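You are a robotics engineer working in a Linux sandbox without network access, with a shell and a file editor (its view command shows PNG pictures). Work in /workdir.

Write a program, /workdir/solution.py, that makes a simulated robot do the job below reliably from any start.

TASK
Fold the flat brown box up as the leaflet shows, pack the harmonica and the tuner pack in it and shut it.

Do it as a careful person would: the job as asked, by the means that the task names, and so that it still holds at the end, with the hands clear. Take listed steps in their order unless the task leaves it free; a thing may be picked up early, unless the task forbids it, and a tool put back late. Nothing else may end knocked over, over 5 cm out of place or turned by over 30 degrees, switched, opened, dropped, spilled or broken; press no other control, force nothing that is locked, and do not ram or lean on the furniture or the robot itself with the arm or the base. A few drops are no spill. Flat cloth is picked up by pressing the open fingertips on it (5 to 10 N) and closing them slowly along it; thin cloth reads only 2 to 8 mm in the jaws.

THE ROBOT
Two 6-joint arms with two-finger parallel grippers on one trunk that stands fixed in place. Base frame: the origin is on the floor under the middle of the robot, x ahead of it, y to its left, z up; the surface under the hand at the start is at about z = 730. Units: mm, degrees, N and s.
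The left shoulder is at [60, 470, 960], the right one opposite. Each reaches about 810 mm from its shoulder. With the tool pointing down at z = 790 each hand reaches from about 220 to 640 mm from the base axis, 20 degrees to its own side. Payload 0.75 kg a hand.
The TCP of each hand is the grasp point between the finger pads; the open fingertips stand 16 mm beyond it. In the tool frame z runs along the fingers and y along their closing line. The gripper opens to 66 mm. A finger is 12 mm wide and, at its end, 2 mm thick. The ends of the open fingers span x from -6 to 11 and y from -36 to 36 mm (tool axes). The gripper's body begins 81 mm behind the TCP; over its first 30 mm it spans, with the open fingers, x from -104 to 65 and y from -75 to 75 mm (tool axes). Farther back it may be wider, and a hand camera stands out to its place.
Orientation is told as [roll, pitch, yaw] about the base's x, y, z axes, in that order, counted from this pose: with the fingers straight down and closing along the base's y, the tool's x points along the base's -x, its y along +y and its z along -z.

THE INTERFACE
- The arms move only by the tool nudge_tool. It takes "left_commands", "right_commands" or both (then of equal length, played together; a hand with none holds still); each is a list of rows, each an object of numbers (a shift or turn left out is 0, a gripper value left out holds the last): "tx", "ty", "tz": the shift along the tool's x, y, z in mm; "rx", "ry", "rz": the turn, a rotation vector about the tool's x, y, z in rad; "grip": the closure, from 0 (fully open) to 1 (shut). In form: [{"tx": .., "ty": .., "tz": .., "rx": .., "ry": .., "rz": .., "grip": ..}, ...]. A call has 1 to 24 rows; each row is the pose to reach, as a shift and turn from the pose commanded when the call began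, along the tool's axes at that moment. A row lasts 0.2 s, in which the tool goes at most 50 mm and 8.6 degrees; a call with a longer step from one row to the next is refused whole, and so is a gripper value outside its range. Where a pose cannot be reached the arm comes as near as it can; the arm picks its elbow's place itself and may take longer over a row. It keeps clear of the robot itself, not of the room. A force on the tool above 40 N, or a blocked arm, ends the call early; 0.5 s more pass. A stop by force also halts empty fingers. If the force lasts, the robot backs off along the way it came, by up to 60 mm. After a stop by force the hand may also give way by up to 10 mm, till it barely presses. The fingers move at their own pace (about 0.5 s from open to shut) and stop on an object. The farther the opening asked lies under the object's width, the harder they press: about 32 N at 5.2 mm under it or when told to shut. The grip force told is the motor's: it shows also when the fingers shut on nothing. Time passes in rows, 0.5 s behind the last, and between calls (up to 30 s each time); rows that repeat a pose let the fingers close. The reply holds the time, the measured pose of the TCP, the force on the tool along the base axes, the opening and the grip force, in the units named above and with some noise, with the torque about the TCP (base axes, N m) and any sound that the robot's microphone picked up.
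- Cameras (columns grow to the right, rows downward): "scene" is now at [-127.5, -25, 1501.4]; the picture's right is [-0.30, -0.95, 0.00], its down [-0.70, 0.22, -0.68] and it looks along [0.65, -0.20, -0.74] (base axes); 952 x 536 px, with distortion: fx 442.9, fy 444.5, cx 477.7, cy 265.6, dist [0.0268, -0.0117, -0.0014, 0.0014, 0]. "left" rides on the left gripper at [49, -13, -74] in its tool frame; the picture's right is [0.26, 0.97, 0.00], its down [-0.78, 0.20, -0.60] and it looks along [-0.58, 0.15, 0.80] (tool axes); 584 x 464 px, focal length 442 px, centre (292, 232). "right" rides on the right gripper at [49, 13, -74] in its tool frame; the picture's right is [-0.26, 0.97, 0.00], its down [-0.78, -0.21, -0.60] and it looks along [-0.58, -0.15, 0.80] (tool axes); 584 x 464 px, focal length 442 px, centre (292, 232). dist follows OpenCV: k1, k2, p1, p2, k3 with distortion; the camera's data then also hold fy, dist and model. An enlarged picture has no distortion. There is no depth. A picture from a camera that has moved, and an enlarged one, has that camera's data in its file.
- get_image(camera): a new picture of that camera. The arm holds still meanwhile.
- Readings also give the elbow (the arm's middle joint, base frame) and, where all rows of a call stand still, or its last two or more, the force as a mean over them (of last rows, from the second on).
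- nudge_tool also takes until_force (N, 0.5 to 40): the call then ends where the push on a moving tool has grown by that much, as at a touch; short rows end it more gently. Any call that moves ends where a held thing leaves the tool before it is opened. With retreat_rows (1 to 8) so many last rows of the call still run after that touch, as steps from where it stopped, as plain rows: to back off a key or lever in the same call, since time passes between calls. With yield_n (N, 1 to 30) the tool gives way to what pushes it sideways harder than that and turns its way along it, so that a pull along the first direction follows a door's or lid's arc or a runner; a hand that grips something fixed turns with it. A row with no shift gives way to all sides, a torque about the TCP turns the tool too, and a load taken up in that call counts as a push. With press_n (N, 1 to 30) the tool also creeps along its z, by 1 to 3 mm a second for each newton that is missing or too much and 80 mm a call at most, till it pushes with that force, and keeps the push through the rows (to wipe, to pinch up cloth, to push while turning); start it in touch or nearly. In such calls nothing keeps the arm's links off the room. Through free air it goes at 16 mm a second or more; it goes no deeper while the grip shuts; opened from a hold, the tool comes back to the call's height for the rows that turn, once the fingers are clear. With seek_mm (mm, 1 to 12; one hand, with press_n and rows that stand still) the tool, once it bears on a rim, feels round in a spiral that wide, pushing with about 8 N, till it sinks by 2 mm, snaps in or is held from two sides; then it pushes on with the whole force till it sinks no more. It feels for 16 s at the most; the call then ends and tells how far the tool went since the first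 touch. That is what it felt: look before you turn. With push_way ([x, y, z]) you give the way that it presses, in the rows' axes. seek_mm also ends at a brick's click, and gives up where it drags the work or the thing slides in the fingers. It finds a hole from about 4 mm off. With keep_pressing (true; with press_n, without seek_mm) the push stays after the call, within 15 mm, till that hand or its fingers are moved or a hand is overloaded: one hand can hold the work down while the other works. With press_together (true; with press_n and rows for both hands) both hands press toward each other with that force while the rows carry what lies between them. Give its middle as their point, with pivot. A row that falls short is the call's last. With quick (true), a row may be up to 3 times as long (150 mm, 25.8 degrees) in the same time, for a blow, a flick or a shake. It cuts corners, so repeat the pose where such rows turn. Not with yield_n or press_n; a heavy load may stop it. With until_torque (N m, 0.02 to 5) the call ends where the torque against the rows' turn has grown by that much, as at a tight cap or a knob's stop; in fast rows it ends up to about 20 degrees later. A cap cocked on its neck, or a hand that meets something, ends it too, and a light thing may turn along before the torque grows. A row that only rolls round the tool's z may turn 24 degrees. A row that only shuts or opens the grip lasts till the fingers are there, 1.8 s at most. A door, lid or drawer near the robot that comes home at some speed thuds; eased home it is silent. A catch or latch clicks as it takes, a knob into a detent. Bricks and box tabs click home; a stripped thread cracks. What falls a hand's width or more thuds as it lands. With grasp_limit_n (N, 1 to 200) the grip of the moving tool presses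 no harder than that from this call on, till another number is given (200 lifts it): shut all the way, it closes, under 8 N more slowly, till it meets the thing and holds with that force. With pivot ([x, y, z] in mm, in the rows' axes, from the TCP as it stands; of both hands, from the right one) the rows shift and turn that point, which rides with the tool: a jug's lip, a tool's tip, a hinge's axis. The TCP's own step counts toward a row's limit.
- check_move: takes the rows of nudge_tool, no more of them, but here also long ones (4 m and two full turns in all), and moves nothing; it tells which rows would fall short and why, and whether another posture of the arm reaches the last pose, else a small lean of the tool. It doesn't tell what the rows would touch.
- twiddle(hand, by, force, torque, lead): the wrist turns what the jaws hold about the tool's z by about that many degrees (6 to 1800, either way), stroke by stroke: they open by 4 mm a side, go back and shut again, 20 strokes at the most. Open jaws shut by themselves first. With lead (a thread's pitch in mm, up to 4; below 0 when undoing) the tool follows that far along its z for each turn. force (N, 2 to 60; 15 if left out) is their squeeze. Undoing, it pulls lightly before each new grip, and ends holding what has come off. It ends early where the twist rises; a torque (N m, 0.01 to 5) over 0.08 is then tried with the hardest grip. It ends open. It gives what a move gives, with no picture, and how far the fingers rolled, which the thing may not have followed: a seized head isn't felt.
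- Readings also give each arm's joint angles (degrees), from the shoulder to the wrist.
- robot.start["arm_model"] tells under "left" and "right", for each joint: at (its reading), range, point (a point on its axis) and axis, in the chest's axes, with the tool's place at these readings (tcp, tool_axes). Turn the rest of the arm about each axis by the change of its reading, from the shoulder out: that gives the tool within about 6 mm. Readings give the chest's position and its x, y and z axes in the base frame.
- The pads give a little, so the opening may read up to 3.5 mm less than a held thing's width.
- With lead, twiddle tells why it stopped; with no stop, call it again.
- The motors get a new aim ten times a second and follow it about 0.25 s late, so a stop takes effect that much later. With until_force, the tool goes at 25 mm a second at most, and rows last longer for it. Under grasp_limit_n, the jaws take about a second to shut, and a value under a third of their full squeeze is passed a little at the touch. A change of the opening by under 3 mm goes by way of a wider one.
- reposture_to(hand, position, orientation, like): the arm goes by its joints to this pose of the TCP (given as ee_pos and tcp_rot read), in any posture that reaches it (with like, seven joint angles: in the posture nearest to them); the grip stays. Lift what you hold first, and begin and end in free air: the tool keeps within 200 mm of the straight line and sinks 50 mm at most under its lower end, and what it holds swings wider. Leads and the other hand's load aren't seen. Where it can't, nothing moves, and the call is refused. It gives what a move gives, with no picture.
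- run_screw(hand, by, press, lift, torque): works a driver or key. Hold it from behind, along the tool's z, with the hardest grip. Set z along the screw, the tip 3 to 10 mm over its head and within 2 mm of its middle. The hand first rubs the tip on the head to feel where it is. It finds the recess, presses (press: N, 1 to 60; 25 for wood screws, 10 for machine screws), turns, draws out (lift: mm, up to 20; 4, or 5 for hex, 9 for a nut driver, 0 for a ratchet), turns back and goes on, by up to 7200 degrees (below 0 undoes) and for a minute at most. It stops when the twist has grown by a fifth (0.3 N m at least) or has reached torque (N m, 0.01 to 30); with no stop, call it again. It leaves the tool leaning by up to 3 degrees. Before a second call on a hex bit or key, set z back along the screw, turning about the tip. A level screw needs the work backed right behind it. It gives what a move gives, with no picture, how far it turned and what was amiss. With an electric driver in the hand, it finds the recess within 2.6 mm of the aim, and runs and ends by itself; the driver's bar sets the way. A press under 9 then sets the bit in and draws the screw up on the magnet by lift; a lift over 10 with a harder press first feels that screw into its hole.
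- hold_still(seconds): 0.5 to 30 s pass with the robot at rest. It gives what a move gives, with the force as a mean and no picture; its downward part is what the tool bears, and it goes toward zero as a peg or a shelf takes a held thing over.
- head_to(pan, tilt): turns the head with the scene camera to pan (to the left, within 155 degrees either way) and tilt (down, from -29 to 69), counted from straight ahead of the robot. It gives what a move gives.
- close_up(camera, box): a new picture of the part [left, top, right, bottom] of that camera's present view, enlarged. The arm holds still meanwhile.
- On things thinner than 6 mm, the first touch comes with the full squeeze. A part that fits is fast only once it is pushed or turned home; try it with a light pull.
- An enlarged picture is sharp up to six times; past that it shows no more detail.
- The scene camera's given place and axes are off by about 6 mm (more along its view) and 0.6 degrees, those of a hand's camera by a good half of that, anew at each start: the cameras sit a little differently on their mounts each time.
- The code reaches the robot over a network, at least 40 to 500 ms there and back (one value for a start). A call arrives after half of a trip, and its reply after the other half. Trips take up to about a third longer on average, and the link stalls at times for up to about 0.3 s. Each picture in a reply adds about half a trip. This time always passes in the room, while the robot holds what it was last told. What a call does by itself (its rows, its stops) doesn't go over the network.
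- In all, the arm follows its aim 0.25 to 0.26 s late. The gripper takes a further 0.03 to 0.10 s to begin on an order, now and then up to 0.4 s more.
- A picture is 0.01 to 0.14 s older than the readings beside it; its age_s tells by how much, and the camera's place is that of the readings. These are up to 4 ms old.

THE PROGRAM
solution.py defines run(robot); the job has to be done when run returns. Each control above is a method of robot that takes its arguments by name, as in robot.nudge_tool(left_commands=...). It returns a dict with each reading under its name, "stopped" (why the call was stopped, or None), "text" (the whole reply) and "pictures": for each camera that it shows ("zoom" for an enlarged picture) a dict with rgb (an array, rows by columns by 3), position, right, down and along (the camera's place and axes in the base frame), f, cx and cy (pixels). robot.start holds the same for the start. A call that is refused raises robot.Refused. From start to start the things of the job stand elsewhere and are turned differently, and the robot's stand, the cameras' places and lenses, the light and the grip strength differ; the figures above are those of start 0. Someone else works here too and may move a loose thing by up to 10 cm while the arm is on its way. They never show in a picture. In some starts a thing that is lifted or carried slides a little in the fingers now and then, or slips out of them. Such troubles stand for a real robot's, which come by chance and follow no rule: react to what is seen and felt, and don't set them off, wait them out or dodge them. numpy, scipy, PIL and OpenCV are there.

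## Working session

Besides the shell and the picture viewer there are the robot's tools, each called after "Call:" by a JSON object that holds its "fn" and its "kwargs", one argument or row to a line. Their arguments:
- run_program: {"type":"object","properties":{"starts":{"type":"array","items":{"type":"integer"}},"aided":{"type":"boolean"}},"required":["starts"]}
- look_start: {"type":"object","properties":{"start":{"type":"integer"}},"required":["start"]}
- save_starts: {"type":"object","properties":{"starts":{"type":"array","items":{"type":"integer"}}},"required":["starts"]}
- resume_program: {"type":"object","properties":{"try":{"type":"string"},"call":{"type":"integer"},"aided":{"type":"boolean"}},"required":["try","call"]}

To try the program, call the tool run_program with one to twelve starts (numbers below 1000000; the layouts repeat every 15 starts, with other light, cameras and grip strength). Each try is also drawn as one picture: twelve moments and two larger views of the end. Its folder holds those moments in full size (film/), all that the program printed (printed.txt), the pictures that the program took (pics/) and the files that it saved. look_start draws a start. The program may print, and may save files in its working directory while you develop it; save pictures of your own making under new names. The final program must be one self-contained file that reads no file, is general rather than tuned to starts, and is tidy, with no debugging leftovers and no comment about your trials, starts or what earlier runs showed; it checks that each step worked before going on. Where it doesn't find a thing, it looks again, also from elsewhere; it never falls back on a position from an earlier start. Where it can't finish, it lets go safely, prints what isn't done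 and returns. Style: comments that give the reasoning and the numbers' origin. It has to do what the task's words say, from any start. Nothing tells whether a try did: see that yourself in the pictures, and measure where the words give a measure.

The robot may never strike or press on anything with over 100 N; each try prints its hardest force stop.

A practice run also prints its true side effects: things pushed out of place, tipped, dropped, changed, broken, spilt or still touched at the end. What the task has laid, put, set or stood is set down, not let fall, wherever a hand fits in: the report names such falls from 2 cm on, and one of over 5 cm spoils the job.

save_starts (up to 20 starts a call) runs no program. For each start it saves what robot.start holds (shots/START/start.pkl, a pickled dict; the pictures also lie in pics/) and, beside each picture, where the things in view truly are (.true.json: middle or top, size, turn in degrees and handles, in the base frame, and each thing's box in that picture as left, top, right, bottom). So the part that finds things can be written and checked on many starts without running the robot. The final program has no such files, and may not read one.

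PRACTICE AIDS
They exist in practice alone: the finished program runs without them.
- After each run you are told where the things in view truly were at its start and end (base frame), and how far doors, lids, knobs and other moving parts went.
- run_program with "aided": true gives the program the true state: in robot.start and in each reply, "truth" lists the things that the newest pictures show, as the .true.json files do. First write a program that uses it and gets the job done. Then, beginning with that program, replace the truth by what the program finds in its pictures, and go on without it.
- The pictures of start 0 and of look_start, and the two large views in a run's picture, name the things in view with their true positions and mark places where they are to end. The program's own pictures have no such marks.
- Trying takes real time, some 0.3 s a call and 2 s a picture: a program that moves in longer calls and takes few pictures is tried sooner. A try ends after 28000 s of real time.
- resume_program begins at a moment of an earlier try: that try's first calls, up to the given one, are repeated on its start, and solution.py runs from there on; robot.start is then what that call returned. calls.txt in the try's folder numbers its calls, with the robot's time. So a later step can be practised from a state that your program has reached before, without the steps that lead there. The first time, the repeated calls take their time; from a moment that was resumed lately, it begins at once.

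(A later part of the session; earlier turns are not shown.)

Call:
{"fn": "run_program", "kwargs": {
  "starts": [127,113,114,116,118,119]
}}

```text
start 127: the program ran to its end; ended at 490 s after 217 calls; force stops 0; side effects: none; picture: runs/081_start127/film.png
truly, at the start (base frame, mm): flat brown box middle [365.0, 115.0, 739.0], turned 180.0 degrees; harmonica middle [447.0, 383.0, 748.0], turned -59.0 degrees; flat brown box inside top [365.0, 114.0, 741.0], turned 180.0 degrees; tuner pack middle [439.0, -267.0, 749.0], turned 132.0 degrees; flat brown box back wall middle [364.0, 7.0, 739.0], turned to -0.0 degrees (shut 90.0, open 0.0); flat brown box lid middle [363.0, -96.0, 739.0], turned to 0.0 degrees (shut 90.0, open 0.0); black work board middle [364.0, 38.0, 734.0], turned -90.0 degrees; flat brown box right lid wing middle [261.0, -98.0, 739.0], turned to 0.0 degrees (shut 90.0, open 0.0); flat brown box right back ear middle [251.0, 9.0, 739.0], turned to 0.0 degrees (shut 90.0, open 0.0); flat brown box left lid wing middle [466.0, -100.0, 739.0], turned to 0.0 degrees (shut 90.0, open 0.0); flat brown box left back ear middle [477.0, 7.0, 739.0], turned to 0.0 degrees (shut 90.0, open 0.0); flat brown box lid flap middle [363.0, -194.0, 739.0], turned to 0.0 degrees (shut 90.0, open 0.0); flat brown box right side middle [252.0, 116.0, 739.0], turned to -0.0 degrees (shut 90.0, open 0.0); flat brown box left side middle [478.0, 115.0, 739.0], turned to -0.0 degrees (shut 90.0, open 0.0); flat brown box right front ear middle [253.0, 224.0, 739.0], turned to -0.0 degrees (shut 90.0, open 0.0); flat brown box front wall middle [366.0, 224.0, 739.0], turned to -0.0 degrees (shut 90.0, open 0.0)
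truly, at the end (base frame, mm): flat brown box middle [379.0, 129.0, 739.0], turned -178.0 degrees; harmonica middle [412.0, 132.0, 751.0], turned -89.0 degrees; flat brown box wall top middle [377.0, 208.0, 793.0], turned to 84.7 degrees (shut 90.0, open 0.0); flat brown box front wall middle [377.0, 211.0, 766.0], turned to 89.5 degrees (shut 90.0, open 0.0); flat brown box inner wall middle [377.0, 204.0, 767.0], turned to 94.5 degrees (shut 90.0, open 0.0); flat brown box lid flap middle [377.0, 199.0, 764.0], turned to 85.2 degrees (shut 90.0, open 0.0); flat brown box right front ear middle [320.0, 206.0, 766.0], turned to 89.6 degrees (shut 90.0, open 0.0); flat brown box back wall middle [381.0, 47.0, 766.0], turned to 87.8 degrees (shut 90.0, open 0.0); flat brown box lid middle [379.0, 122.0, 789.0], turned to 94.6 degrees (shut 90.0, open 0.0); flat brown box right back ear middle [324.0, 49.0, 766.0], turned to 89.5 degrees (shut 90.0, open 0.0); flat brown box left lid wing middle [459.0, 127.0, 769.0], turned to 95.6 degrees (shut 90.0, open 0.0); flat brown box left side middle [465.0, 132.0, 766.0], turned to 91.2 degrees (shut 90.0, open 0.0); black work board middle [365.0, 38.0, 734.0], turned -90.0 degrees; flat brown box right lid wing middle [298.0, 122.0, 769.0], turned to 91.4 degrees (shut 90.0, open 0.0); flat brown box right side middle [293.0, 127.0, 766.0], turned to 90.5 degrees (shut 90.0, open 0.0); box leaflet middle [670.0, 14.0, 863.0], turned -92.0 degrees
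truly, parts that move: flat brown box back wall turns from 90 (shut) to 0 (open) degrees: -0 at the start, -4.2 to 90.5 on the way, 87.8 at the end; flat brown box lid turns from 90 (shut) to 0 (open) degrees: 0 at the start, -4.4 to 94.7 on the way, 94.6 at the end; flat brown box right lid wing turns from 90 (shut) to 0 (open) degrees: 0 at the start, 0 to 159.4 on the way, 91.4 at the end; flat brown box right back ear turns from 90 (shut) to 0 (open) degrees: 0 at the start, -32.6 to 158.9 on the way, 89.5 at the end; flat brown box left lid wing turns from 90 (shut) to 0 (open) degrees: 0 at the start, 0 to 166.2 on the way, 95.6 at the end; flat brown box left back ear turns from 90 (shut) to 0 (open) degrees: 0 at the start, -21.3 to 159.3 on the way, 89.5 at the end; flat brown box lid flap turns from 90 (shut) to 0 (open) degrees: 0 at the start, -4.3 to 128.5 on the way, 85.2 at the end; flat brown box right side turns from 90 (shut) to 0 (open) degrees: -0 at the start, -0 to 147.9 on the way, 90.5 at the end
The box is folded, packed and shut.

start 113: the program ran to its end; ended at 528 s after 218 calls; force stops 0; side effects: none; picture: runs/081_start113/film.png
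truly, at the start (base frame, mm): flat brown box middle [339.0, -3.0, 739.0], turned -179.0 degrees; harmonica middle [248.0, 332.0, 748.0], turned 93.0 degrees; flat brown box inside top [339.0, -4.0, 741.0], turned -179.0 degrees; tuner pack middle [272.0, -417.0, 749.0], turned -155.0 degrees; flat brown box wall top middle [337.0, 135.0, 739.0], turned to -0.0 degrees (shut 90.0, open 0.0); flat brown box inner wall middle [336.0, 165.0, 739.0], turned to -0.0 degrees (shut 90.0, open 0.0); flat brown box front wall middle [337.0, 106.0, 739.0], turned to -0.0 degrees (shut 90.0, open 0.0); flat brown box lid middle [342.0, -214.0, 739.0], turned to 0.0 degrees (shut 90.0, open 0.0); flat brown box right front ear middle [224.0, 103.0, 739.0], turned to -0.0 degrees (shut 90.0, open 0.0); flat brown box left lid wing middle [445.0, -216.0, 739.0], turned to 0.0 degrees (shut 90.0, open 0.0); flat brown box back wall middle [341.0, -111.0, 739.0], turned to -0.0 degrees (shut 90.0, open 0.0); flat brown box left front ear middle [450.0, 107.0, 739.0], turned to -0.0 degrees (shut 90.0, open 0.0); flat brown box lid flap middle [344.0, -312.0, 739.0], turned to 0.0 degrees (shut 90.0, open 0.0); flat brown box right lid wing middle [240.0, -219.0, 739.0], turned to 0.0 degrees (shut 90.0, open 0.0); flat brown box left back ear middle [454.0, -108.0, 739.0], turned to 0.0 degrees (shut 90.0, open 0.0); black work board middle [340.0, -80.0, 734.0], turned -89.0 degrees
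truly, at the end (base frame, mm): flat brown box middle [382.0, 12.0, 739.0], turned -179.0 degrees; harmonica middle [417.0, 16.0, 751.0], turned 91.0 degrees; flat brown box wall top middle [381.0, 90.0, 793.0], turned to 84.6 degrees (shut 90.0, open 0.0); flat brown box front wall middle [381.0, 93.0, 766.0], turned to 89.5 degrees (shut 90.0, open 0.0); flat brown box inner wall middle [381.0, 86.0, 767.0], turned to 94.6 degrees (shut 90.0, open 0.0); flat brown box lid flap middle [381.0, 82.0, 766.0], turned to 85.7 degrees (shut 90.0, open 0.0); flat brown box back wall middle [384.0, -71.0, 766.0], turned to 87.8 degrees (shut 90.0, open 0.0); flat brown box right front ear middle [324.0, 89.0, 765.0], turned to 89.6 degrees (shut 90.0, open 0.0); flat brown box lid middle [383.0, 5.0, 790.0], turned to 94.1 degrees (shut 90.0, open 0.0); flat brown box right back ear middle [327.0, -68.0, 765.0], turned to 89.5 degrees (shut 90.0, open 0.0); flat brown box left lid wing middle [462.0, 9.0, 770.0], turned to 97.9 degrees (shut 90.0, open 0.0); flat brown box left side middle [469.0, 13.0, 766.0], turned to 90.6 degrees (shut 90.0, open 0.0); black work board middle [340.0, -80.0, 734.0], turned -89.0 degrees; flat brown box right lid wing middle [303.0, 6.0, 770.0], turned to 95.6 degrees (shut 90.0, open 0.0); flat brown box right side middle [297.0, 10.0, 766.0], turned to 91.3 degrees (shut 90.0, open 0.0); box leaflet middle [671.0, -78.0, 863.0], turned -93.0 degrees
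truly, parts that move: flat brown box wall top turns from 90 (shut) to 0 (open) degrees: -0 at the start, -0 to 97.7 on the way, 84.6 at the end; flat brown box inner wall turns from 90 (shut) to 0 (open) degrees: -0 at the start, -0 to 100.6 on the way, 94.6 at the end; flat brown box front wall turns from 90 (shut) to 0 (open) degrees: -0 at the start, -0.1 to 90.5 on the way, 89.5 at the end; flat brown box lid turns from 90 (shut) to 0 (open) degrees: 0 at the start, -3.8 to 94.1 on the way, 94.1 at the end; flat brown box right front ear turns from 90 (shut) to 0 (open) degrees: -0 at the start, -58 to 157.9 on the way, 89.6 at the end; flat brown box left lid wing turns from 90 (shut) to 0 (open) degrees: 0 at the start, 0 to 169.3 on the way, 97.9 at the end; flat brown box back wall turns from 90 (shut) to 0 (open) degrees: -0 at the start, -3.6 to 90.5 on the way, 87.8 at the end; flat brown box left front ear turns from 90 (shut) to 0 (open) degrees: -0 at the start, -23.4 to 156.6 on the way, 89.6 at the end
The box is folded, packed and shut.

start 114: the program ran to its end; ended at 532 s after 223 calls; force stops 0; side effects: none; picture: runs/081_start114/film.png
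truly, at the start (base frame, mm): flat brown box middle [445.0, 104.0, 739.0], turned -180.0 degrees; harmonica middle [436.0, 441.0, 748.0], turned -140.0 degrees; flat brown box inside top [445.0, 102.0, 741.0], turned -180.0 degrees; tuner pack middle [372.0, -299.0, 749.0], turned 132.0 degrees; flat brown box right front ear middle [332.0, 211.0, 739.0], turned to -0.0 degrees (shut 90.0, open 0.0); flat brown box inner wall middle [444.0, 272.0, 739.0], turned to -0.0 degrees (shut 90.0, open 0.0); flat brown box wall top middle [445.0, 242.0, 739.0], turned to -0.0 degrees (shut 90.0, open 0.0); flat brown box front wall middle [445.0, 212.0, 739.0], turned to -0.0 degrees (shut 90.0, open 0.0); flat brown box right back ear middle [333.0, -4.0, 739.0], turned to 0.0 degrees (shut 90.0, open 0.0); flat brown box right lid wing middle [344.0, -111.0, 739.0], turned to 0.0 degrees (shut 90.0, open 0.0); flat brown box back wall middle [446.0, -4.0, 739.0], turned to -0.0 degrees (shut 90.0, open 0.0); flat brown box lid middle [446.0, -107.0, 739.0], turned to 0.0 degrees (shut 90.0, open 0.0); black work board middle [446.0, 26.0, 734.0], turned -90.0 degrees; flat brown box right side middle [332.0, 103.0, 739.0], turned to -0.0 degrees (shut 90.0, open 0.0); flat brown box left front ear middle [558.0, 212.0, 739.0], turned to -0.0 degrees (shut 90.0, open 0.0); flat brown box lid flap middle [447.0, -206.0, 739.0], turned to 0.0 degrees (shut 90.0, open 0.0)
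truly, at the end (base frame, mm): flat brown box middle [384.0, 111.0, 739.0], turned -177.0 degrees; harmonica middle [416.0, 110.0, 751.0], turned 93.0 degrees; flat brown box wall top middle [381.0, 189.0, 793.0], turned to 82.7 degrees (shut 90.0, open 0.0); flat brown box front wall middle [381.0, 193.0, 766.0], turned to 89.5 degrees (shut 90.0, open 0.0); flat brown box inner wall middle [381.0, 186.0, 767.0], turned to 96.5 degrees (shut 90.0, open 0.0); flat brown box lid flap middle [381.0, 181.0, 764.0], turned to 85.1 degrees (shut 90.0, open 0.0); flat brown box back wall middle [388.0, 28.0, 766.0], turned to 87.8 degrees (shut 90.0, open 0.0); flat brown box lid middle [385.0, 104.0, 789.0], turned to 94.7 degrees (shut 90.0, open 0.0); flat brown box left side middle [470.0, 115.0, 766.0], turned to 91.3 degrees (shut 90.0, open 0.0); flat brown box left lid wing middle [464.0, 110.0, 769.0], turned to 97.5 degrees (shut 90.0, open 0.0); black work board middle [445.0, 27.0, 734.0], turned -90.0 degrees; flat brown box right front ear middle [324.0, 187.0, 765.0], turned to 89.6 degrees (shut 90.0, open 0.0); flat brown box right back ear middle [331.0, 30.0, 765.0], turned to 89.5 degrees (shut 90.0, open 0.0); flat brown box right lid wing middle [304.0, 103.0, 769.0], turned to 92.8 degrees (shut 90.0, open 0.0); flat brown box right side middle [298.0, 107.0, 766.0], turned to 91.2 degrees (shut 90.0, open 0.0); box leaflet middle [775.0, 29.0, 863.0], turned -90.0 degrees
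truly, parts that move: flat brown box right front ear turns from 90 (shut) to 0 (open) degrees: -0 at the start, -44.7 to 159.5 on the way, 89.6 at the end; flat brown box inner wall turns from 90 (shut) to 0 (open) degrees: -0 at the start, -0 to 101 on the way, 96.5 at the end; flat brown box wall top turns from 90 (shut) to 0 (open) degrees: -0 at the start, -0 to 97.9 on the way, 82.7 at the end; flat brown box front wall turns from 90 (shut) to 0 (open) degrees: -0 at the start, -0 to 90.5 on the way, 89.5 at the end; flat brown box right back ear turns from 90 (shut) to 0 (open) degrees: 0 at the start, -44.6 to 158.2 on the way, 89.5 at the end; flat brown box right lid wing turns from 90 (shut) to 0 (open) degrees: 0 at the start, 0 to 160.4 on the way, 92.8 at the end; flat brown box back wall turns from 90 (shut) to 0 (open) degrees: -0 at the start, -4.2 to 90.5 on the way, 87.8 at the end; flat brown box lid turns from 90 (shut) to 0 (open) degrees: 0 at the start, -2.8 to 94.7 on the way, 94.7 at the end
The box is folded, packed and shut.

start 116: the program ran to its end; ended at 517 s after 228 calls; force stops 0; side effects: none; picture: runs/081_start116/film.png
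truly, at the start (base frame, mm): flat brown box middle [357.0, -40.0, 739.0], turned 178.0 degrees; harmonica middle [293.0, 250.0, 748.0], turned -42.0 degrees; flat brown box inside top [356.0, -42.0, 741.0], turned 178.0 degrees; tuner pack middle [395.0, -497.0, 749.0], turned -176.0 degrees; flat brown box front wall middle [360.0, 68.0, 739.0], turned to -0.0 degrees (shut 90.0, open 0.0); flat brown box wall top middle [361.0, 98.0, 739.0], turned to -0.0 degrees (shut 90.0, open 0.0); flat brown box inner wall middle [362.0, 127.0, 739.0], turned to -0.0 degrees (shut 90.0, open 0.0); flat brown box right front ear middle [247.0, 71.0, 739.0], turned to -0.0 degrees (shut 90.0, open 0.0); flat brown box left front ear middle [473.0, 63.0, 739.0], turned to -0.0 degrees (shut 90.0, open 0.0); flat brown box right side middle [243.0, -37.0, 739.0], turned to -0.0 degrees (shut 90.0, open 0.0); flat brown box left side middle [470.0, -44.0, 739.0], turned to -0.0 degrees (shut 90.0, open 0.0); black work board middle [354.0, -118.0, 734.0], turned -92.0 degrees; flat brown box back wall middle [353.0, -149.0, 739.0], turned to -0.0 degrees (shut 90.0, open 0.0); flat brown box right back ear middle [240.0, -144.0, 739.0], turned to 0.0 degrees (shut 90.0, open 0.0); flat brown box right lid wing middle [247.0, -251.0, 739.0], turned to 0.0 degrees (shut 90.0, open 0.0); flat brown box lid middle [349.0, -252.0, 739.0], turned to 0.0 degrees (shut 90.0, open 0.0)
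truly, at the end (base frame, mm): flat brown box middle [381.0, -26.0, 739.0], turned -180.0 degrees; harmonica middle [414.0, -25.0, 751.0], turned -90.0 degrees; flat brown box wall top middle [381.0, 53.0, 793.0], turned to 83.5 degrees (shut 90.0, open 0.0); flat brown box front wall middle [381.0, 56.0, 766.0], turned to 89.5 degrees (shut 90.0, open 0.0); flat brown box inner wall middle [381.0, 49.0, 767.0], turned to 95.7 degrees (shut 90.0, open 0.0); flat brown box lid flap middle [381.0, 45.0, 767.0], turned to 86.1 degrees (shut 90.0, open 0.0); flat brown box right front ear middle [324.0, 53.0, 765.0], turned to 89.6 degrees (shut 90.0, open 0.0); flat brown box back wall middle [381.0, -108.0, 766.0], turned to 87.7 degrees (shut 90.0, open 0.0); flat brown box lid middle [381.0, -33.0, 790.0], turned to 93.7 degrees (shut 90.0, open 0.0); flat brown box right back ear middle [324.0, -104.0, 765.0], turned to 89.5 degrees (shut 90.0, open 0.0); flat brown box left lid wing middle [460.0, -30.0, 770.0], turned to 97.7 degrees (shut 90.0, open 0.0); black work board middle [354.0, -118.0, 734.0], turned -92.0 degrees; flat brown box left side middle [467.0, -26.0, 766.0], turned to 91.2 degrees (shut 90.0, open 0.0); flat brown box right lid wing middle [300.0, -30.0, 770.0], turned to 94.1 degrees (shut 90.0, open 0.0); flat brown box right side middle [295.0, -26.0, 766.0], turned to 91.0 degrees (shut 90.0, open 0.0); box leaflet middle [657.0, -128.0, 863.0], turned -90.0 degrees
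truly, parts that move: flat brown box front wall turns from 90 (shut) to 0 (open) degrees: -0 at the start, -0 to 90.5 on the way, 89.5 at the end; flat brown box wall top turns from 90 (shut) to 0 (open) degrees: -0 at the start, -0 to 96.8 on the way, 83.5 at the end; flat brown box inner wall turns from 90 (shut) to 0 (open) degrees: -0 at the start, -0 to 100.2 on the way, 95.7 at the end; flat brown box right front ear turns from 90 (shut) to 0 (open) degrees: -0 at the start, -58.7 to 158.8 on the way, 89.6 at the end; flat brown box left front ear turns from 90 (shut) to 0 (open) degrees: -0 at the start, -27.9 to 157.1 on the way, 89.6 at the end; flat brown box right side turns from 90 (shut) to 0 (open) degrees: -0 at the start, -0 to 154.8 on the way, 91 at the end; flat brown box left side turns from 90 (shut) to 0 (open) degrees: -0 at the start, -0 to 146.8 on the way, 91.2 at the end; flat brown box back wall turns from 90 (shut) to 0 (open) degrees: -0 at the start, -2.4 to 90.5 on the way, 87.7 at the end
The box is folded, packed and shut.

start 118: the program ran to its end; ended at 504 s after 223 calls; force stops 0; side effects: none; picture: runs/081_start118/film.png
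truly, at the start (base frame, mm): flat brown box middle [499.0, 19.0, 739.0], turned 180.0 degrees; harmonica middle [483.0, 355.0, 748.0], turned 177.0 degrees; flat brown box inside top [499.0, 17.0, 741.0], turned 180.0 degrees; tuner pack middle [536.0, -363.0, 749.0], turned -121.0 degrees; flat brown box right front ear middle [386.0, 127.0, 739.0], turned to -0.0 degrees (shut 90.0, open 0.0); flat brown box inner wall middle [500.0, 186.0, 739.0], turned to -0.0 degrees (shut 90.0, open 0.0); flat brown box wall top middle [500.0, 157.0, 739.0], turned to -0.0 degrees (shut 90.0, open 0.0); flat brown box front wall middle [500.0, 127.0, 739.0], turned to -0.0 degrees (shut 90.0, open 0.0); flat brown box right side middle [386.0, 19.0, 739.0], turned to -0.0 degrees (shut 90.0, open 0.0); flat brown box right back ear middle [385.0, -88.0, 739.0], turned to 0.0 degrees (shut 90.0, open 0.0); flat brown box left front ear middle [613.0, 126.0, 739.0], turned to -0.0 degrees (shut 90.0, open 0.0); flat brown box right lid wing middle [395.0, -195.0, 739.0], turned to 0.0 degrees (shut 90.0, open 0.0); black work board middle [498.0, -59.0, 734.0], turned -90.0 degrees; flat brown box left side middle [612.0, 18.0, 739.0], turned to -0.0 degrees (shut 90.0, open 0.0); flat brown box back wall middle [498.0, -89.0, 739.0], turned to -0.0 degrees (shut 90.0, open 0.0); flat brown box lid middle [498.0, -192.0, 739.0], turned to 0.0 degrees (shut 90.0, open 0.0)
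truly, at the end (base frame, mm): flat brown box middle [420.0, 31.0, 739.0], turned -179.0 degrees; harmonica middle [453.0, 30.0, 751.0], turned 91.0 degrees; flat brown box wall top middle [419.0, 110.0, 793.0], turned to 84.3 degrees (shut 90.0, open 0.0); flat brown box front wall middle [419.0, 113.0, 766.0], turned to 89.5 degrees (shut 90.0, open 0.0); flat brown box inner wall middle [419.0, 106.0, 767.0], turned to 94.8 degrees (shut 90.0, open 0.0); flat brown box lid flap middle [419.0, 101.0, 768.0], turned to 86.5 degrees (shut 90.0, open 0.0); flat brown box back wall middle [421.0, -51.0, 766.0], turned to 87.7 degrees (shut 90.0, open 0.0); flat brown box left lid wing middle [500.0, 28.0, 771.0], turned to 96.0 degrees (shut 90.0, open 0.0); flat brown box lid middle [420.0, 24.0, 791.0], turned to 93.3 degrees (shut 90.0, open 0.0); flat brown box left side middle [506.0, 32.0, 766.0], turned to 91.2 degrees (shut 90.0, open 0.0); black work board middle [498.0, -58.0, 734.0], turned -90.0 degrees; flat brown box right front ear middle [362.0, 109.0, 766.0], turned to 89.6 degrees (shut 90.0, open 0.0); flat brown box right back ear middle [364.0, -48.0, 766.0], turned to 89.5 degrees (shut 90.0, open 0.0); flat brown box right lid wing middle [340.0, 26.0, 771.0], turned to 94.3 degrees (shut 90.0, open 0.0); flat brown box right side middle [334.0, 30.0, 766.0], turned to 90.7 degrees (shut 90.0, open 0.0); box leaflet middle [819.0, -71.0, 863.0], turned -90.0 degrees
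truly, parts that move: flat brown box right front ear turns from 90 (shut) to 0 (open) degrees: -0 at the start, -38 to 159.9 on the way, 89.6 at the end; flat brown box inner wall turns from 90 (shut) to 0 (open) degrees: -0 at the start, -0 to 100.2 on the way, 94.8 at the end; flat brown box wall top turns from 90 (shut) to 0 (open) degrees: -0 at the start, -0 to 97.8 on the way, 84.3 at the end; flat brown box front wall turns from 90 (shut) to 0 (open) degrees: -0 at the start, -0.1 to 90.5 on the way, 89.5 at the end; flat brown box right side turns from 90 (shut) to 0 (open) degrees: -0 at the start, -0 to 149.1 on the way, 90.7 at the end; flat brown box right back ear turns from 90 (shut) to 0 (open) degrees: 0 at the start, -37.9 to 158.3 on the way, 89.5 at the end; flat brown box left front ear turns from 90 (shut) to 0 (open) degrees: -0 at the start, -27.9 to 159.4 on the way, 89.6 at the end; flat brown box right lid wing turns from 90 (shut) to 0 (open) degrees: 0 at the start, 0 to 164.6 on the way, 94.3 at the end
The box is folded, packed and shut.

start 119: the program ran to its end; ended at 515 s after 217 calls; force stops 0; side effects: none; picture: runs/081_start119/film.png
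truly, at the start (base frame, mm): flat brown box middle [445.0, 100.0, 739.0], turned -177.0 degrees; harmonica middle [425.0, 377.0, 748.0], turned 32.0 degrees; flat brown box inside top [445.0, 98.0, 741.0], turned -177.0 degrees; tuner pack middle [406.0, -313.0, 749.0], turned 85.0 degrees; flat brown box inner wall middle [435.0, 267.0, 739.0], turned to -0.0 degrees (shut 90.0, open 0.0); flat brown box wall top middle [437.0, 238.0, 739.0], turned to -0.0 degrees (shut 90.0, open 0.0); flat brown box right lid wing middle [355.0, -120.0, 739.0], turned to 0.0 degrees (shut 90.0, open 0.0); flat brown box front wall middle [438.0, 208.0, 739.0], turned to -0.0 degrees (shut 90.0, open 0.0); flat brown box right back ear middle [338.0, -14.0, 739.0], turned to 0.0 degrees (shut 90.0, open 0.0); flat brown box left front ear middle [551.0, 214.0, 739.0], turned to -0.0 degrees (shut 90.0, open 0.0); flat brown box lid middle [457.0, -111.0, 739.0], turned to 0.0 degrees (shut 90.0, open 0.0); flat brown box back wall middle [451.0, -8.0, 739.0], turned to -0.0 degrees (shut 90.0, open 0.0); flat brown box right front ear middle [326.0, 201.0, 739.0], turned to -0.0 degrees (shut 90.0, open 0.0); black work board middle [449.0, 22.0, 734.0], turned -87.0 degrees; flat brown box lid flap middle [463.0, -209.0, 739.0], turned to 0.0 degrees (shut 90.0, open 0.0); flat brown box right side middle [332.0, 93.0, 739.0], turned to -0.0 degrees (shut 90.0, open 0.0)
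truly, at the end (base frame, mm): flat brown box middle [383.0, 101.0, 739.0], turned -177.0 degrees; harmonica middle [416.0, 102.0, 751.0], turned -87.0 degrees; flat brown box wall top middle [379.0, 179.0, 793.0], turned to 84.7 degrees (shut 90.0, open 0.0); flat brown box front wall middle [379.0, 183.0, 766.0], turned to 89.5 degrees (shut 90.0, open 0.0); flat brown box inner wall middle [379.0, 176.0, 767.0], turned to 94.5 degrees (shut 90.0, open 0.0); flat brown box lid flap middle [380.0, 171.0, 764.0], turned to 85.1 degrees (shut 90.0, open 0.0); flat brown box back wall middle [386.0, 18.0, 766.0], turned to 87.8 degrees (shut 90.0, open 0.0); flat brown box lid middle [383.0, 94.0, 789.0], turned to 94.6 degrees (shut 90.0, open 0.0); flat brown box left side middle [469.0, 105.0, 766.0], turned to 91.4 degrees (shut 90.0, open 0.0); flat brown box left lid wing middle [462.0, 100.0, 769.0], turned to 97.3 degrees (shut 90.0, open 0.0); flat brown box right front ear middle [323.0, 177.0, 765.0], turned to 89.6 degrees (shut 90.0, open 0.0); black work board middle [449.0, 23.0, 734.0], turned -87.0 degrees; flat brown box right back ear middle [330.0, 20.0, 765.0], turned to 89.5 degrees (shut 90.0, open 0.0); flat brown box right lid wing middle [302.0, 93.0, 769.0], turned to 91.8 degrees (shut 90.0, open 0.0); flat brown box right side middle [297.0, 97.0, 766.0], turned to 91.2 degrees (shut 90.0, open 0.0); box leaflet middle [761.0, 30.0, 863.0], turned -92.0 degrees
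truly, parts that move: flat brown box inner wall turns from 90 (shut) to 0 (open) degrees: -0 at the start, -0.1 to 100.1 on the way, 94.5 at the end; flat brown box wall top turns from 90 (shut) to 0 (open) degrees: -0 at the start, -0 to 97.8 on the way, 84.7 at the end; flat brown box right lid wing turns from 90 (shut) to 0 (open) degrees: 0 at the start, 0 to 159.4 on the way, 91.8 at the end; flat brown box front wall turns from 90 (shut) to 0 (open) degrees: -0 at the start, -0 to 90.5 on the way, 89.5 at the end; flat brown box right back ear turns from 90 (shut) to 0 (open) degrees: 0 at the start, -53.1 to 158.9 on the way, 89.5 at the end; flat brown box left front ear turns from 90 (shut) to 0 (open) degrees: -0 at the start, -64 to 158.9 on the way, 89.6 at the end; flat brown box lid turns from 90 (shut) to 0 (open) degrees: 0 at the start, -3.7 to 94.7 on the way, 94.6 at the end; flat brown box back wall turns from 90 (shut) to 0 (open) degrees: -0 at the start, -4.9 to 90.5 on the way, 87.8 at the end
The box is folded, packed and shut.
```

View /workdir/runs/081_start118/film.png

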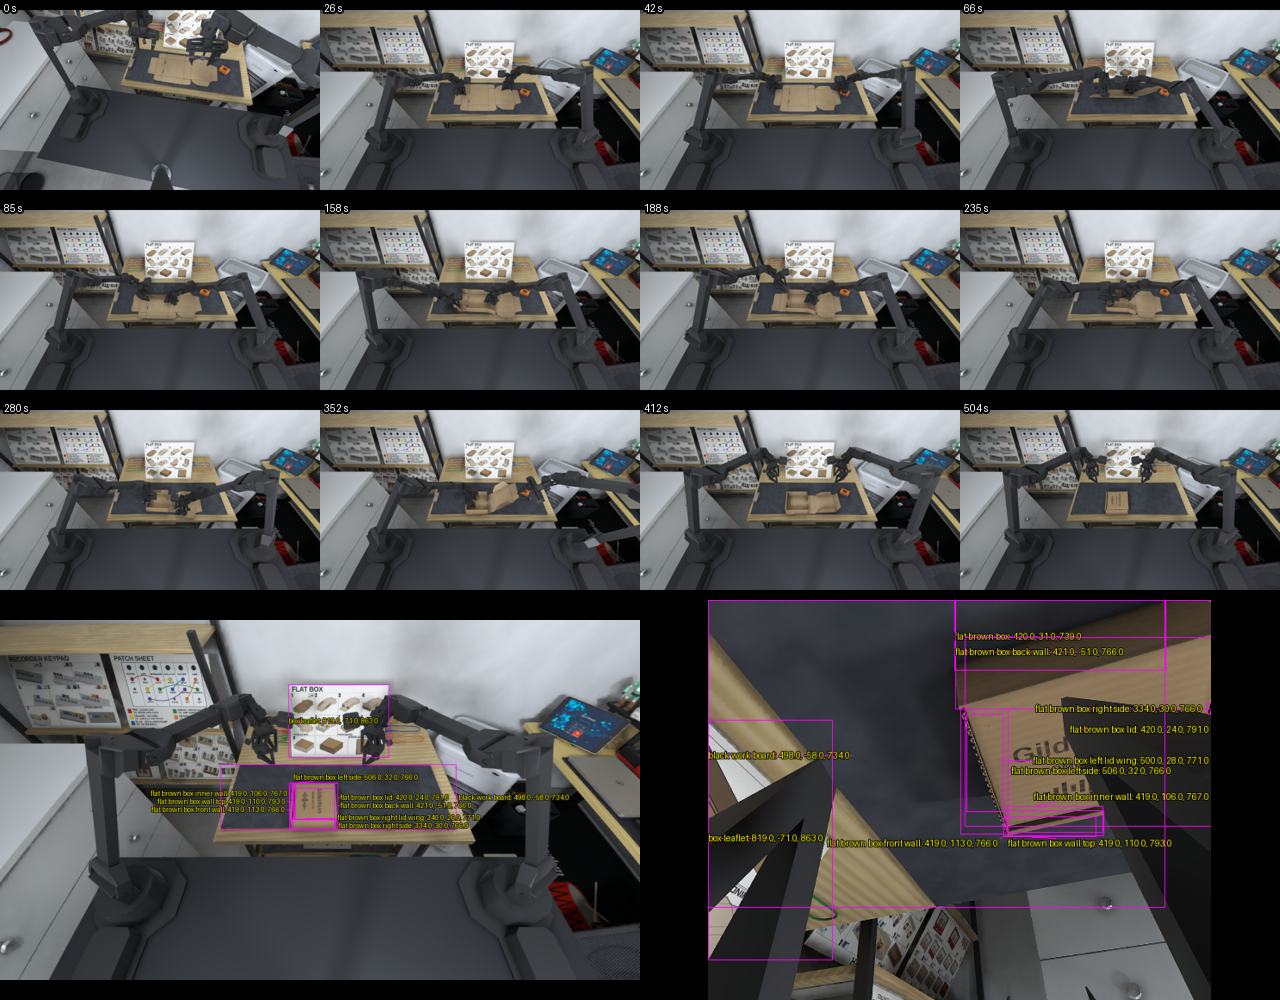

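```bash
cd /workdir && for d in runs/080_* runs/081_*; do echo "== $d: $(cat $d/printed.txt | tr '\n' '|')"; done; ls runs/081_start118 runs/081_start118/film; cat dev/mc.py; grep -n "" runs/080_start105/calls.txt | sed -n 120,185p | cut -c1-170
```

```text
== runs/080_start105: Trouble: the fingers missed the harmonica|The box is folded, packed and shut.|
== runs/080_start106: The box is folded, packed and shut.|
== runs/080_start107: The box is folded, packed and shut.|
== runs/080_start108: The box is folded, packed and shut.|
== runs/080_start109: The box is folded, packed and shut.|
== runs/080_start110: The box is folded, packed and shut.|
== runs/080_start111: The box is folded, packed and shut.|
== runs/080_start115: The box is folded, packed and shut.|
== runs/080_start117: The box is folded, packed and shut.|
== runs/081_start113: The box is folded, packed and shut.|
== runs/081_start114: The box is folded, packed and shut.|
== runs/081_start116: The box is folded, packed and shut.|
== runs/081_start118: The box is folded, packed and shut.|
== runs/081_start119: The box is folded, packed and shut.|
== runs/081_start127: The box is folded, packed and shut.|
runs/081_start118:
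calls.txt
film
film.png
pics
printed.txt
solution.py

runs/081_start118/film:
00_0s.png
01_26s.png
02_42s.png
03_66s.png
04_85s.png
05_158s.png
06_188s.png
07_235s.png
08_280s.png
09_352s.png
10_412s.png
11_504s.png
exec(open('/workdir/dev/env.py').read())
# mc.py cols width run call call ... [run call ...]
ims=[];names=[]
for a in sys.argv[3:]:
    if '_' in a: run=a; P=pics_of(a)
    else: ims.append(np.array(Image.open(P[int(a)]).convert('RGB'))); names.append(run[4:]+' '+a)
mont(ims,int(sys.argv[1]),int(sys.argv[2]),names,.62)
120:120 295.0 s nudge_tool
121:121 299.1 s nudge_tool
122:122 304.8 s nudge_tool
123:123 306.9 s hold_still
124:124 309.2 s nudge_tool
125:125 310.6 s nudge_tool
126:126 310.9 s close_up
127:127 314.2 s nudge_tool
128:128 318.7 s nudge_tool
129:129 321.6 s nudge_tool
130:130 323.5 s nudge_tool
131:131 325.6 s nudge_tool
132:132 329.2 s nudge_tool
133:133 330.5 s nudge_tool
134:134 330.9 s close_up
135:135 336.7 s nudge_tool
136:136 338.2 s nudge_tool
137:137 342.1 s hold_still
138:138 344.8 s nudge_tool
139:139 346.5 s nudge_tool
140:140 346.9 s close_up
141:141 351.0 s nudge_tool
142:142 355.9 s nudge_tool
143:143 359.3 s nudge_tool
144:144 360.8 s nudge_tool
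145:145 361.2 s close_up
146:146 366.4 s nudge_tool
147:147 371.3 s nudge_tool
148:148 374.6 s nudge_tool
149:149 376.1 s nudge_tool
150:150 376.6 s close_up
151:151 381.6 s nudge_tool
152:152 386.5 s nudge_tool
153:153 389.6 s nudge_tool
154:154 390.7 s nudge_tool
155:155 391.1 s close_up
156:156 397.0 s nudge_tool
157:157 400.8 s nudge_tool
158:158 403.3 s nudge_tool
159:159 407.2 s hold_still
160:160 409.3 s nudge_tool
161:161 410.8 s nudge_tool
162:162 411.2 s close_up
163:163 415.4 s nudge_tool
164:164 418.3 s nudge_tool
165:165 420.8 s nudge_tool
166:166 424.7 s hold_still
167:167 426.8 s nudge_tool
168:168 428.1 s nudge_tool
169:169 428.5 s close_up
170:170 436.1 s nudge_tool
171:171 439.8 s nudge_tool
172:172 440.2 s close_up
173:173 442.2 s nudge_tool
174:174 445.3 s nudge_tool
175:175 445.7 s get_image
176:176 448.4 s nudge_tool
177:177 451.3 s nudge_tool
178:178 456.0 s nudge_tool
179:179 456.4 s close_up
180:180 460.6 s nudge_tool
181:181 461.0 s close_up
182:182 463.0 s nudge_tool
183:183 466.1 s nudge_tool
184:184 466.5 s get_image
185:185 469.0 s nudge_tool
```

```bash
cd /workdir && ls runs/080_start105/pics | grep png | tail -22; ls runs/081_start118/pics | grep png | tail -14; grep -n "def pack" -A95 src/e_job.py | head -170
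```

```text
145_zoom.png
155_zoom.png
164_zoom.png
171_zoom.png
177_zoom.png
182_zoom.png
188_zoom.png
196_zoom.png
204_zoom.png
207_zoom.png
210_left.png
215_zoom.png
217_zoom.png
220_left.png
227_zoom.png
228_zoom.png
230_zoom.png
233_right.png
240_zoom.png
241_zoom.png
257_zoom.png
266_zoom.png
187_zoom.png
192_zoom.png
200_zoom.png
208_zoom.png
211_zoom.png
215_left.png
221_zoom.png
222_zoom.png
225_zoom.png
228_right.png
234_zoom.png
235_zoom.png
252_zoom.png
260_zoom.png
711:    def pack(self, name):
712-        """Take an item across its width and set it down lengthwise in the box. The hand
713-        leans along the item, and alike at both places, so that the item lands flat."""
714-        box, (hand, width, spot) = self.box, ITEMS[name]
715-
716-        def ways(place):
717-            inside_box = np.abs((place[:2] - box.p[:2]) @ box.R[:2, :2]).max() < 80
718-            gap, floor = (width + 16, CARD) if inside_box else (OPEN, 0)
719-
720-            def both(choice):
721-                out, lean, about = choice
722-                R = leaning(hand, lean)
723-                over = turn(Y, out) @ turn(Z, place[2] + about) @ R
724-                return [Way([*place[:2], BOARD_TOP + floor + lowest(over, gap) + 4], over, gap),
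725-                        box.way([*spot, CARD + lowest(R, 0) + 4], R)]
726-
727-            towards = shoulder(hand)[:2] - place[:2]
728-            abouts = sorted((90, -90), key=lambda about: -HANDS[hand] * turn(Z, place[2] + about)[:2, 1] @ towards)
729-            return both(easiest(hand, [(out, lean, about) for out in (0, 4, 8) for lean in (6, 12, 18, 24, 30, 0)
730-                                       for about in abouts], both))
731-
732-        self.park()
733-        place = self.seek(name)
734-        self.set_down.discard(name)
735-        self.rig.move(**{opposite(hand): [self.step_aside(opposite(hand), 90)]})
736-        # Someone may move the item while the hand is on its way, so the hand looks again.
737-        for _ in range(3):
738-            self.approach(**{hand: self.watching(hand, ways(place)[0])})
739-            before, place = place, checked_item(self, name, find_item(self.eyes.hand(hand), name, place))
740-            if place is None:       # it may just be hidden from there
741-                self.park([hand])
742-                place = self.seek(name)
743-            change = np.r_[place[:2] - before[:2], (place[2] - before[2] + 90) % 180 - 90]
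744-            if np.linalg.norm(change[:2]) < 10 and abs(change[2]) < 15:
745-                place = before + change / 2
746-                break
747-        take, put = ways(place)
748-        self.approach(**{hand: raised(take, 35)})
749-        self.rig.move(**{hand: [Way(take.p, take.R, pace=15), Way(take.p, take.R, 0, rest=2)]})
750-        see(self, "holds " + name, take.p - box.p)
751-        if abs(self.rig.gap(hand) - width) > 9:
752-            raise Trouble("the fingers missed the " + name)
753-        carry = [Way(take.p + 20 * Z, take.R, pace=SLOW), Way(take.p + CLEAR * Z, take.R),
754-                 Way(put.p + CLEAR * Z, put.R), Way(put.p + 14 * Z, put.R, pace=20)]
755-        self.rig.move(carrying=True, settle=True, **{hand: carry})
756-        see(self, "carries " + name)
757-        if abs(self.rig.gap(hand) - width) > 9:
758-            raise Trouble("the %s slipped out" % name)
759-        self.rig.move(**{hand: [Way(put.p, put.R, force=-3 * Z, pace=5, rest=1), Way(put.p, put.R, width + 9, rest=2),
760-                                Way(put.p + 25 * Z, put.R, pace=SLOW), Way(put.p + CLEAR * Z, put.R)]})
761-        self.set_down.add(name)
762-        self.park([hand])
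763-
764:    def packed(self, name):
765-        """Whether an item was set down, and is seen to lie at its place in the box."""
766-        self.look(LID_BACK)
767-        if name not in self.set_down:
768-            return False
769-        there = self.box.way([*ITEMS[name][2], 0], DOWN).p
770-        return np.linalg.norm(self.seek(name)[:2] - there[:2]) < 18
771-
772-    # ---- shutting
773-
774-    def pusher_axes(self, lean):
775-        """The left hand's axes before the front wall."""
776-        out = easiest("left", range(0, 26, 5),
777-                      lambda out: [self.box.way([-10, 55, 60], turn(Y, -out) @ leaning("left", 24))])
778-        return turn(Y, -out) @ leaning("left", lean)
779-
780-    def pusher(self, y, z, lean, **how):
781-        """A waypoint for the rear side of the shut left fingertips."""
782-        R = self.pusher_axes(lean)
783-        return self.box.way([-10, y, z] + 5.1 * R[:, 0], R, 0, **how)
784-
785-    def stand_lid(self):
786-        """The lower finger swings the lid over, close to the flap, which has to pass within the
787-        upper finger. Then that finger takes the lid's weight and slides down to its crease.
788-        The bent flap is the ramp under which the lower one gets to a lid that lies flat."""
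789-        box = self.box
790-        rest, bend = box.angles["back"], np.clip(box.angles["lid"], 3, 52)
791-
792-        def at(back, lid, **how):
793-            R = spatula("right", np.interp(back + lid, (20, 90, 140), (52, 36, 50)))
794-            y = np.interp(back + lid, (30, 75), (-268, -284))
795-            return self.against("lid", (-20, y), R, OPEN, -1, {"back": back, "lid": lid}, **how)
796-
797-        def low(y, z=0.0, **how):
798-            R = spatula("right", 52)
799-            return box.way([-20, y, z + 1.5] + R @ Y * OPEN / 2, R, OPEN, **how)
800-
801-        if rest + bend < 20:
802-            self.approach(right=low(-335, 14))
803-            self.rig.move(right=[low(-308, 6, pace=SLOW), low(-308, force=-8 * Z, pace=SLOW, rest=1)])
804-            self.skim(right=36 * Y)
805-            rest, bend = 12, 3
806-        else:
807-            self.come_in("right", at(rest, bend, off=7), 80)
808-        see(self, "under lid", (0, -120, 60), 260)
809-        self.rig.move(right=[at(a, bend, push=0.7, pace=25) for a in np.linspace(rest, 90, 7)]
810-                      + [at(90, a, push=1, pace=20) for a in np.linspace(bend, 52, 5)[1:]])
811-        see(self, "lid over", (0, -60, 100), 260)
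812-        box.angles.update(back=90, lid=52)
813-        self.rig.move(right=[self.against("lid", (0, y), spatula("right", lean), OPEN, which, {}, pace=14)
814-                             for y, lean, which in ((-205, 44, -1), (-255, 32, 1), (-176, 32, 1))])
815-
816-    def on_lid(self, lid, **how):
817-        """A waypoint for the right hand astride the lid's crease. It leans so that the lower
818-        fingertip is 10 mm or more below that crease, and cannot land on it."""
819-        R = spatula("right", np.interp(lid, (56, 64, 90), (44, 40, 32)))
820-        return self.astride("lid", (0, -183), R, 1, {"back": 90, "lid": lid}, "back", **how)
821-
822-    def tuck_flap(self):
823-        """The right hand's upper finger pushes the lid down while the lower one backs the box.
824-        The left fingertips first stop the box from sliding, then bend the flap in and go down
825-        with it: they would jam it if it had to slide on them."""
826-        box, on_lid = self.box, self.on_lid
827-
828-        def on_flap(lid, flap, push=0.0, **how):
829-            back = 90 - 0.45 * push         # the back wall gives way by that much
830-            return self.against("flap", (-10, -318), self.pusher_axes(42), 0, 0,
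831-                                {"back": back, "lid": lid + 90 - back, "flap": flap}, push, **how)
832-
833-        self.approach(left=self.pusher(94, 25, 52))
834-        self.rig.move(left=[self.pusher(84, 25, 52, pace=5)])
835-        if box.angles["back"] + box.angles["lid"] < 135:
836-            self.stand_lid()
837-        else:
838-            self.come_in("right", self.against("lid", (0, -176), spatula("right", 32), OPEN, 1, {}, off=8), 70)
839-        self.rig.move(right=[on_lid(a, push=2.5, along=-1, pace=5) for a in (56, 61)])
840-        box.angles.update(back=90, lid=59)
841-        self.rig.move(left=[self.pusher(130, 40, 42), self.pusher(135, 125, 42)])
842-        self.look(("lid", 40, 80), ("flap", 15, 80))
843-        lid, flap = box.angles["back"] + box.angles["lid"] - 90, box.angles["flap"]
844-        self.rig.move(settle=True, left=[on_flap(lid, flap, off=14)])
845-        self.rig.move(left=[on_flap(lid, a, min(6, (a - flap) / 8), pace=5) for a in np.linspace(flap, 110, 6)])
846-        see(self, "flap in", (0, 0, 60), 200)
847-        lids = np.linspace(lid, 77, 8)[1:]
848-        self.rig.move(left=[on_flap(a, 110, 6, along=-1) for a in lids],
849-                      right=[on_lid(a + 2, push=4, along=-1) for a in lids])
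850-        see(self, "lid 77", (0, 0, 60), 200)
851-        if self.rig.tip("left")[0][2] - self.rig.arms["left"].tip()[0][2] > 5:
852-            raise Trouble("the flap is caught on the front wall")
853-        self.rig.move(left=[on_flap(77.5, 100, 4), on_flap(78, 88, off=4, pace=5),
854-                            self.pusher(95, 95, 30), self.pusher(50, 95, 24)],
855-                      right=[on_lid(81, push=6, along=-1), on_lid(85, push=8, along=-1)])
856-        see(self, "left off", (0, 0, 60), 200)
857-
858-    def shut_lid(self):
859-        """Tuck the flap in, unless it is, and press the lid down. A fingertip gets to the height
```

```bash
cd /workdir && python3 dev/mc.py 3 520 080_start105 172 175 179 181 184 2>&1 | tail -3; sed -n 170,235p runs/080_start105/calls.txt | grep -v nudge
```

```text
172 440.2 s close_up
175 445.7 s get_image
179 456.4 s close_up
181 461.0 s close_up
184 466.5 s get_image
190 483.5 s close_up
191 485.4 s close_up
193 488.0 s close_up
196 493.9 s get_image
202 510.9 s close_up
203 512.8 s close_up
218 544.1 s close_up
226 564.4 s close_up
```

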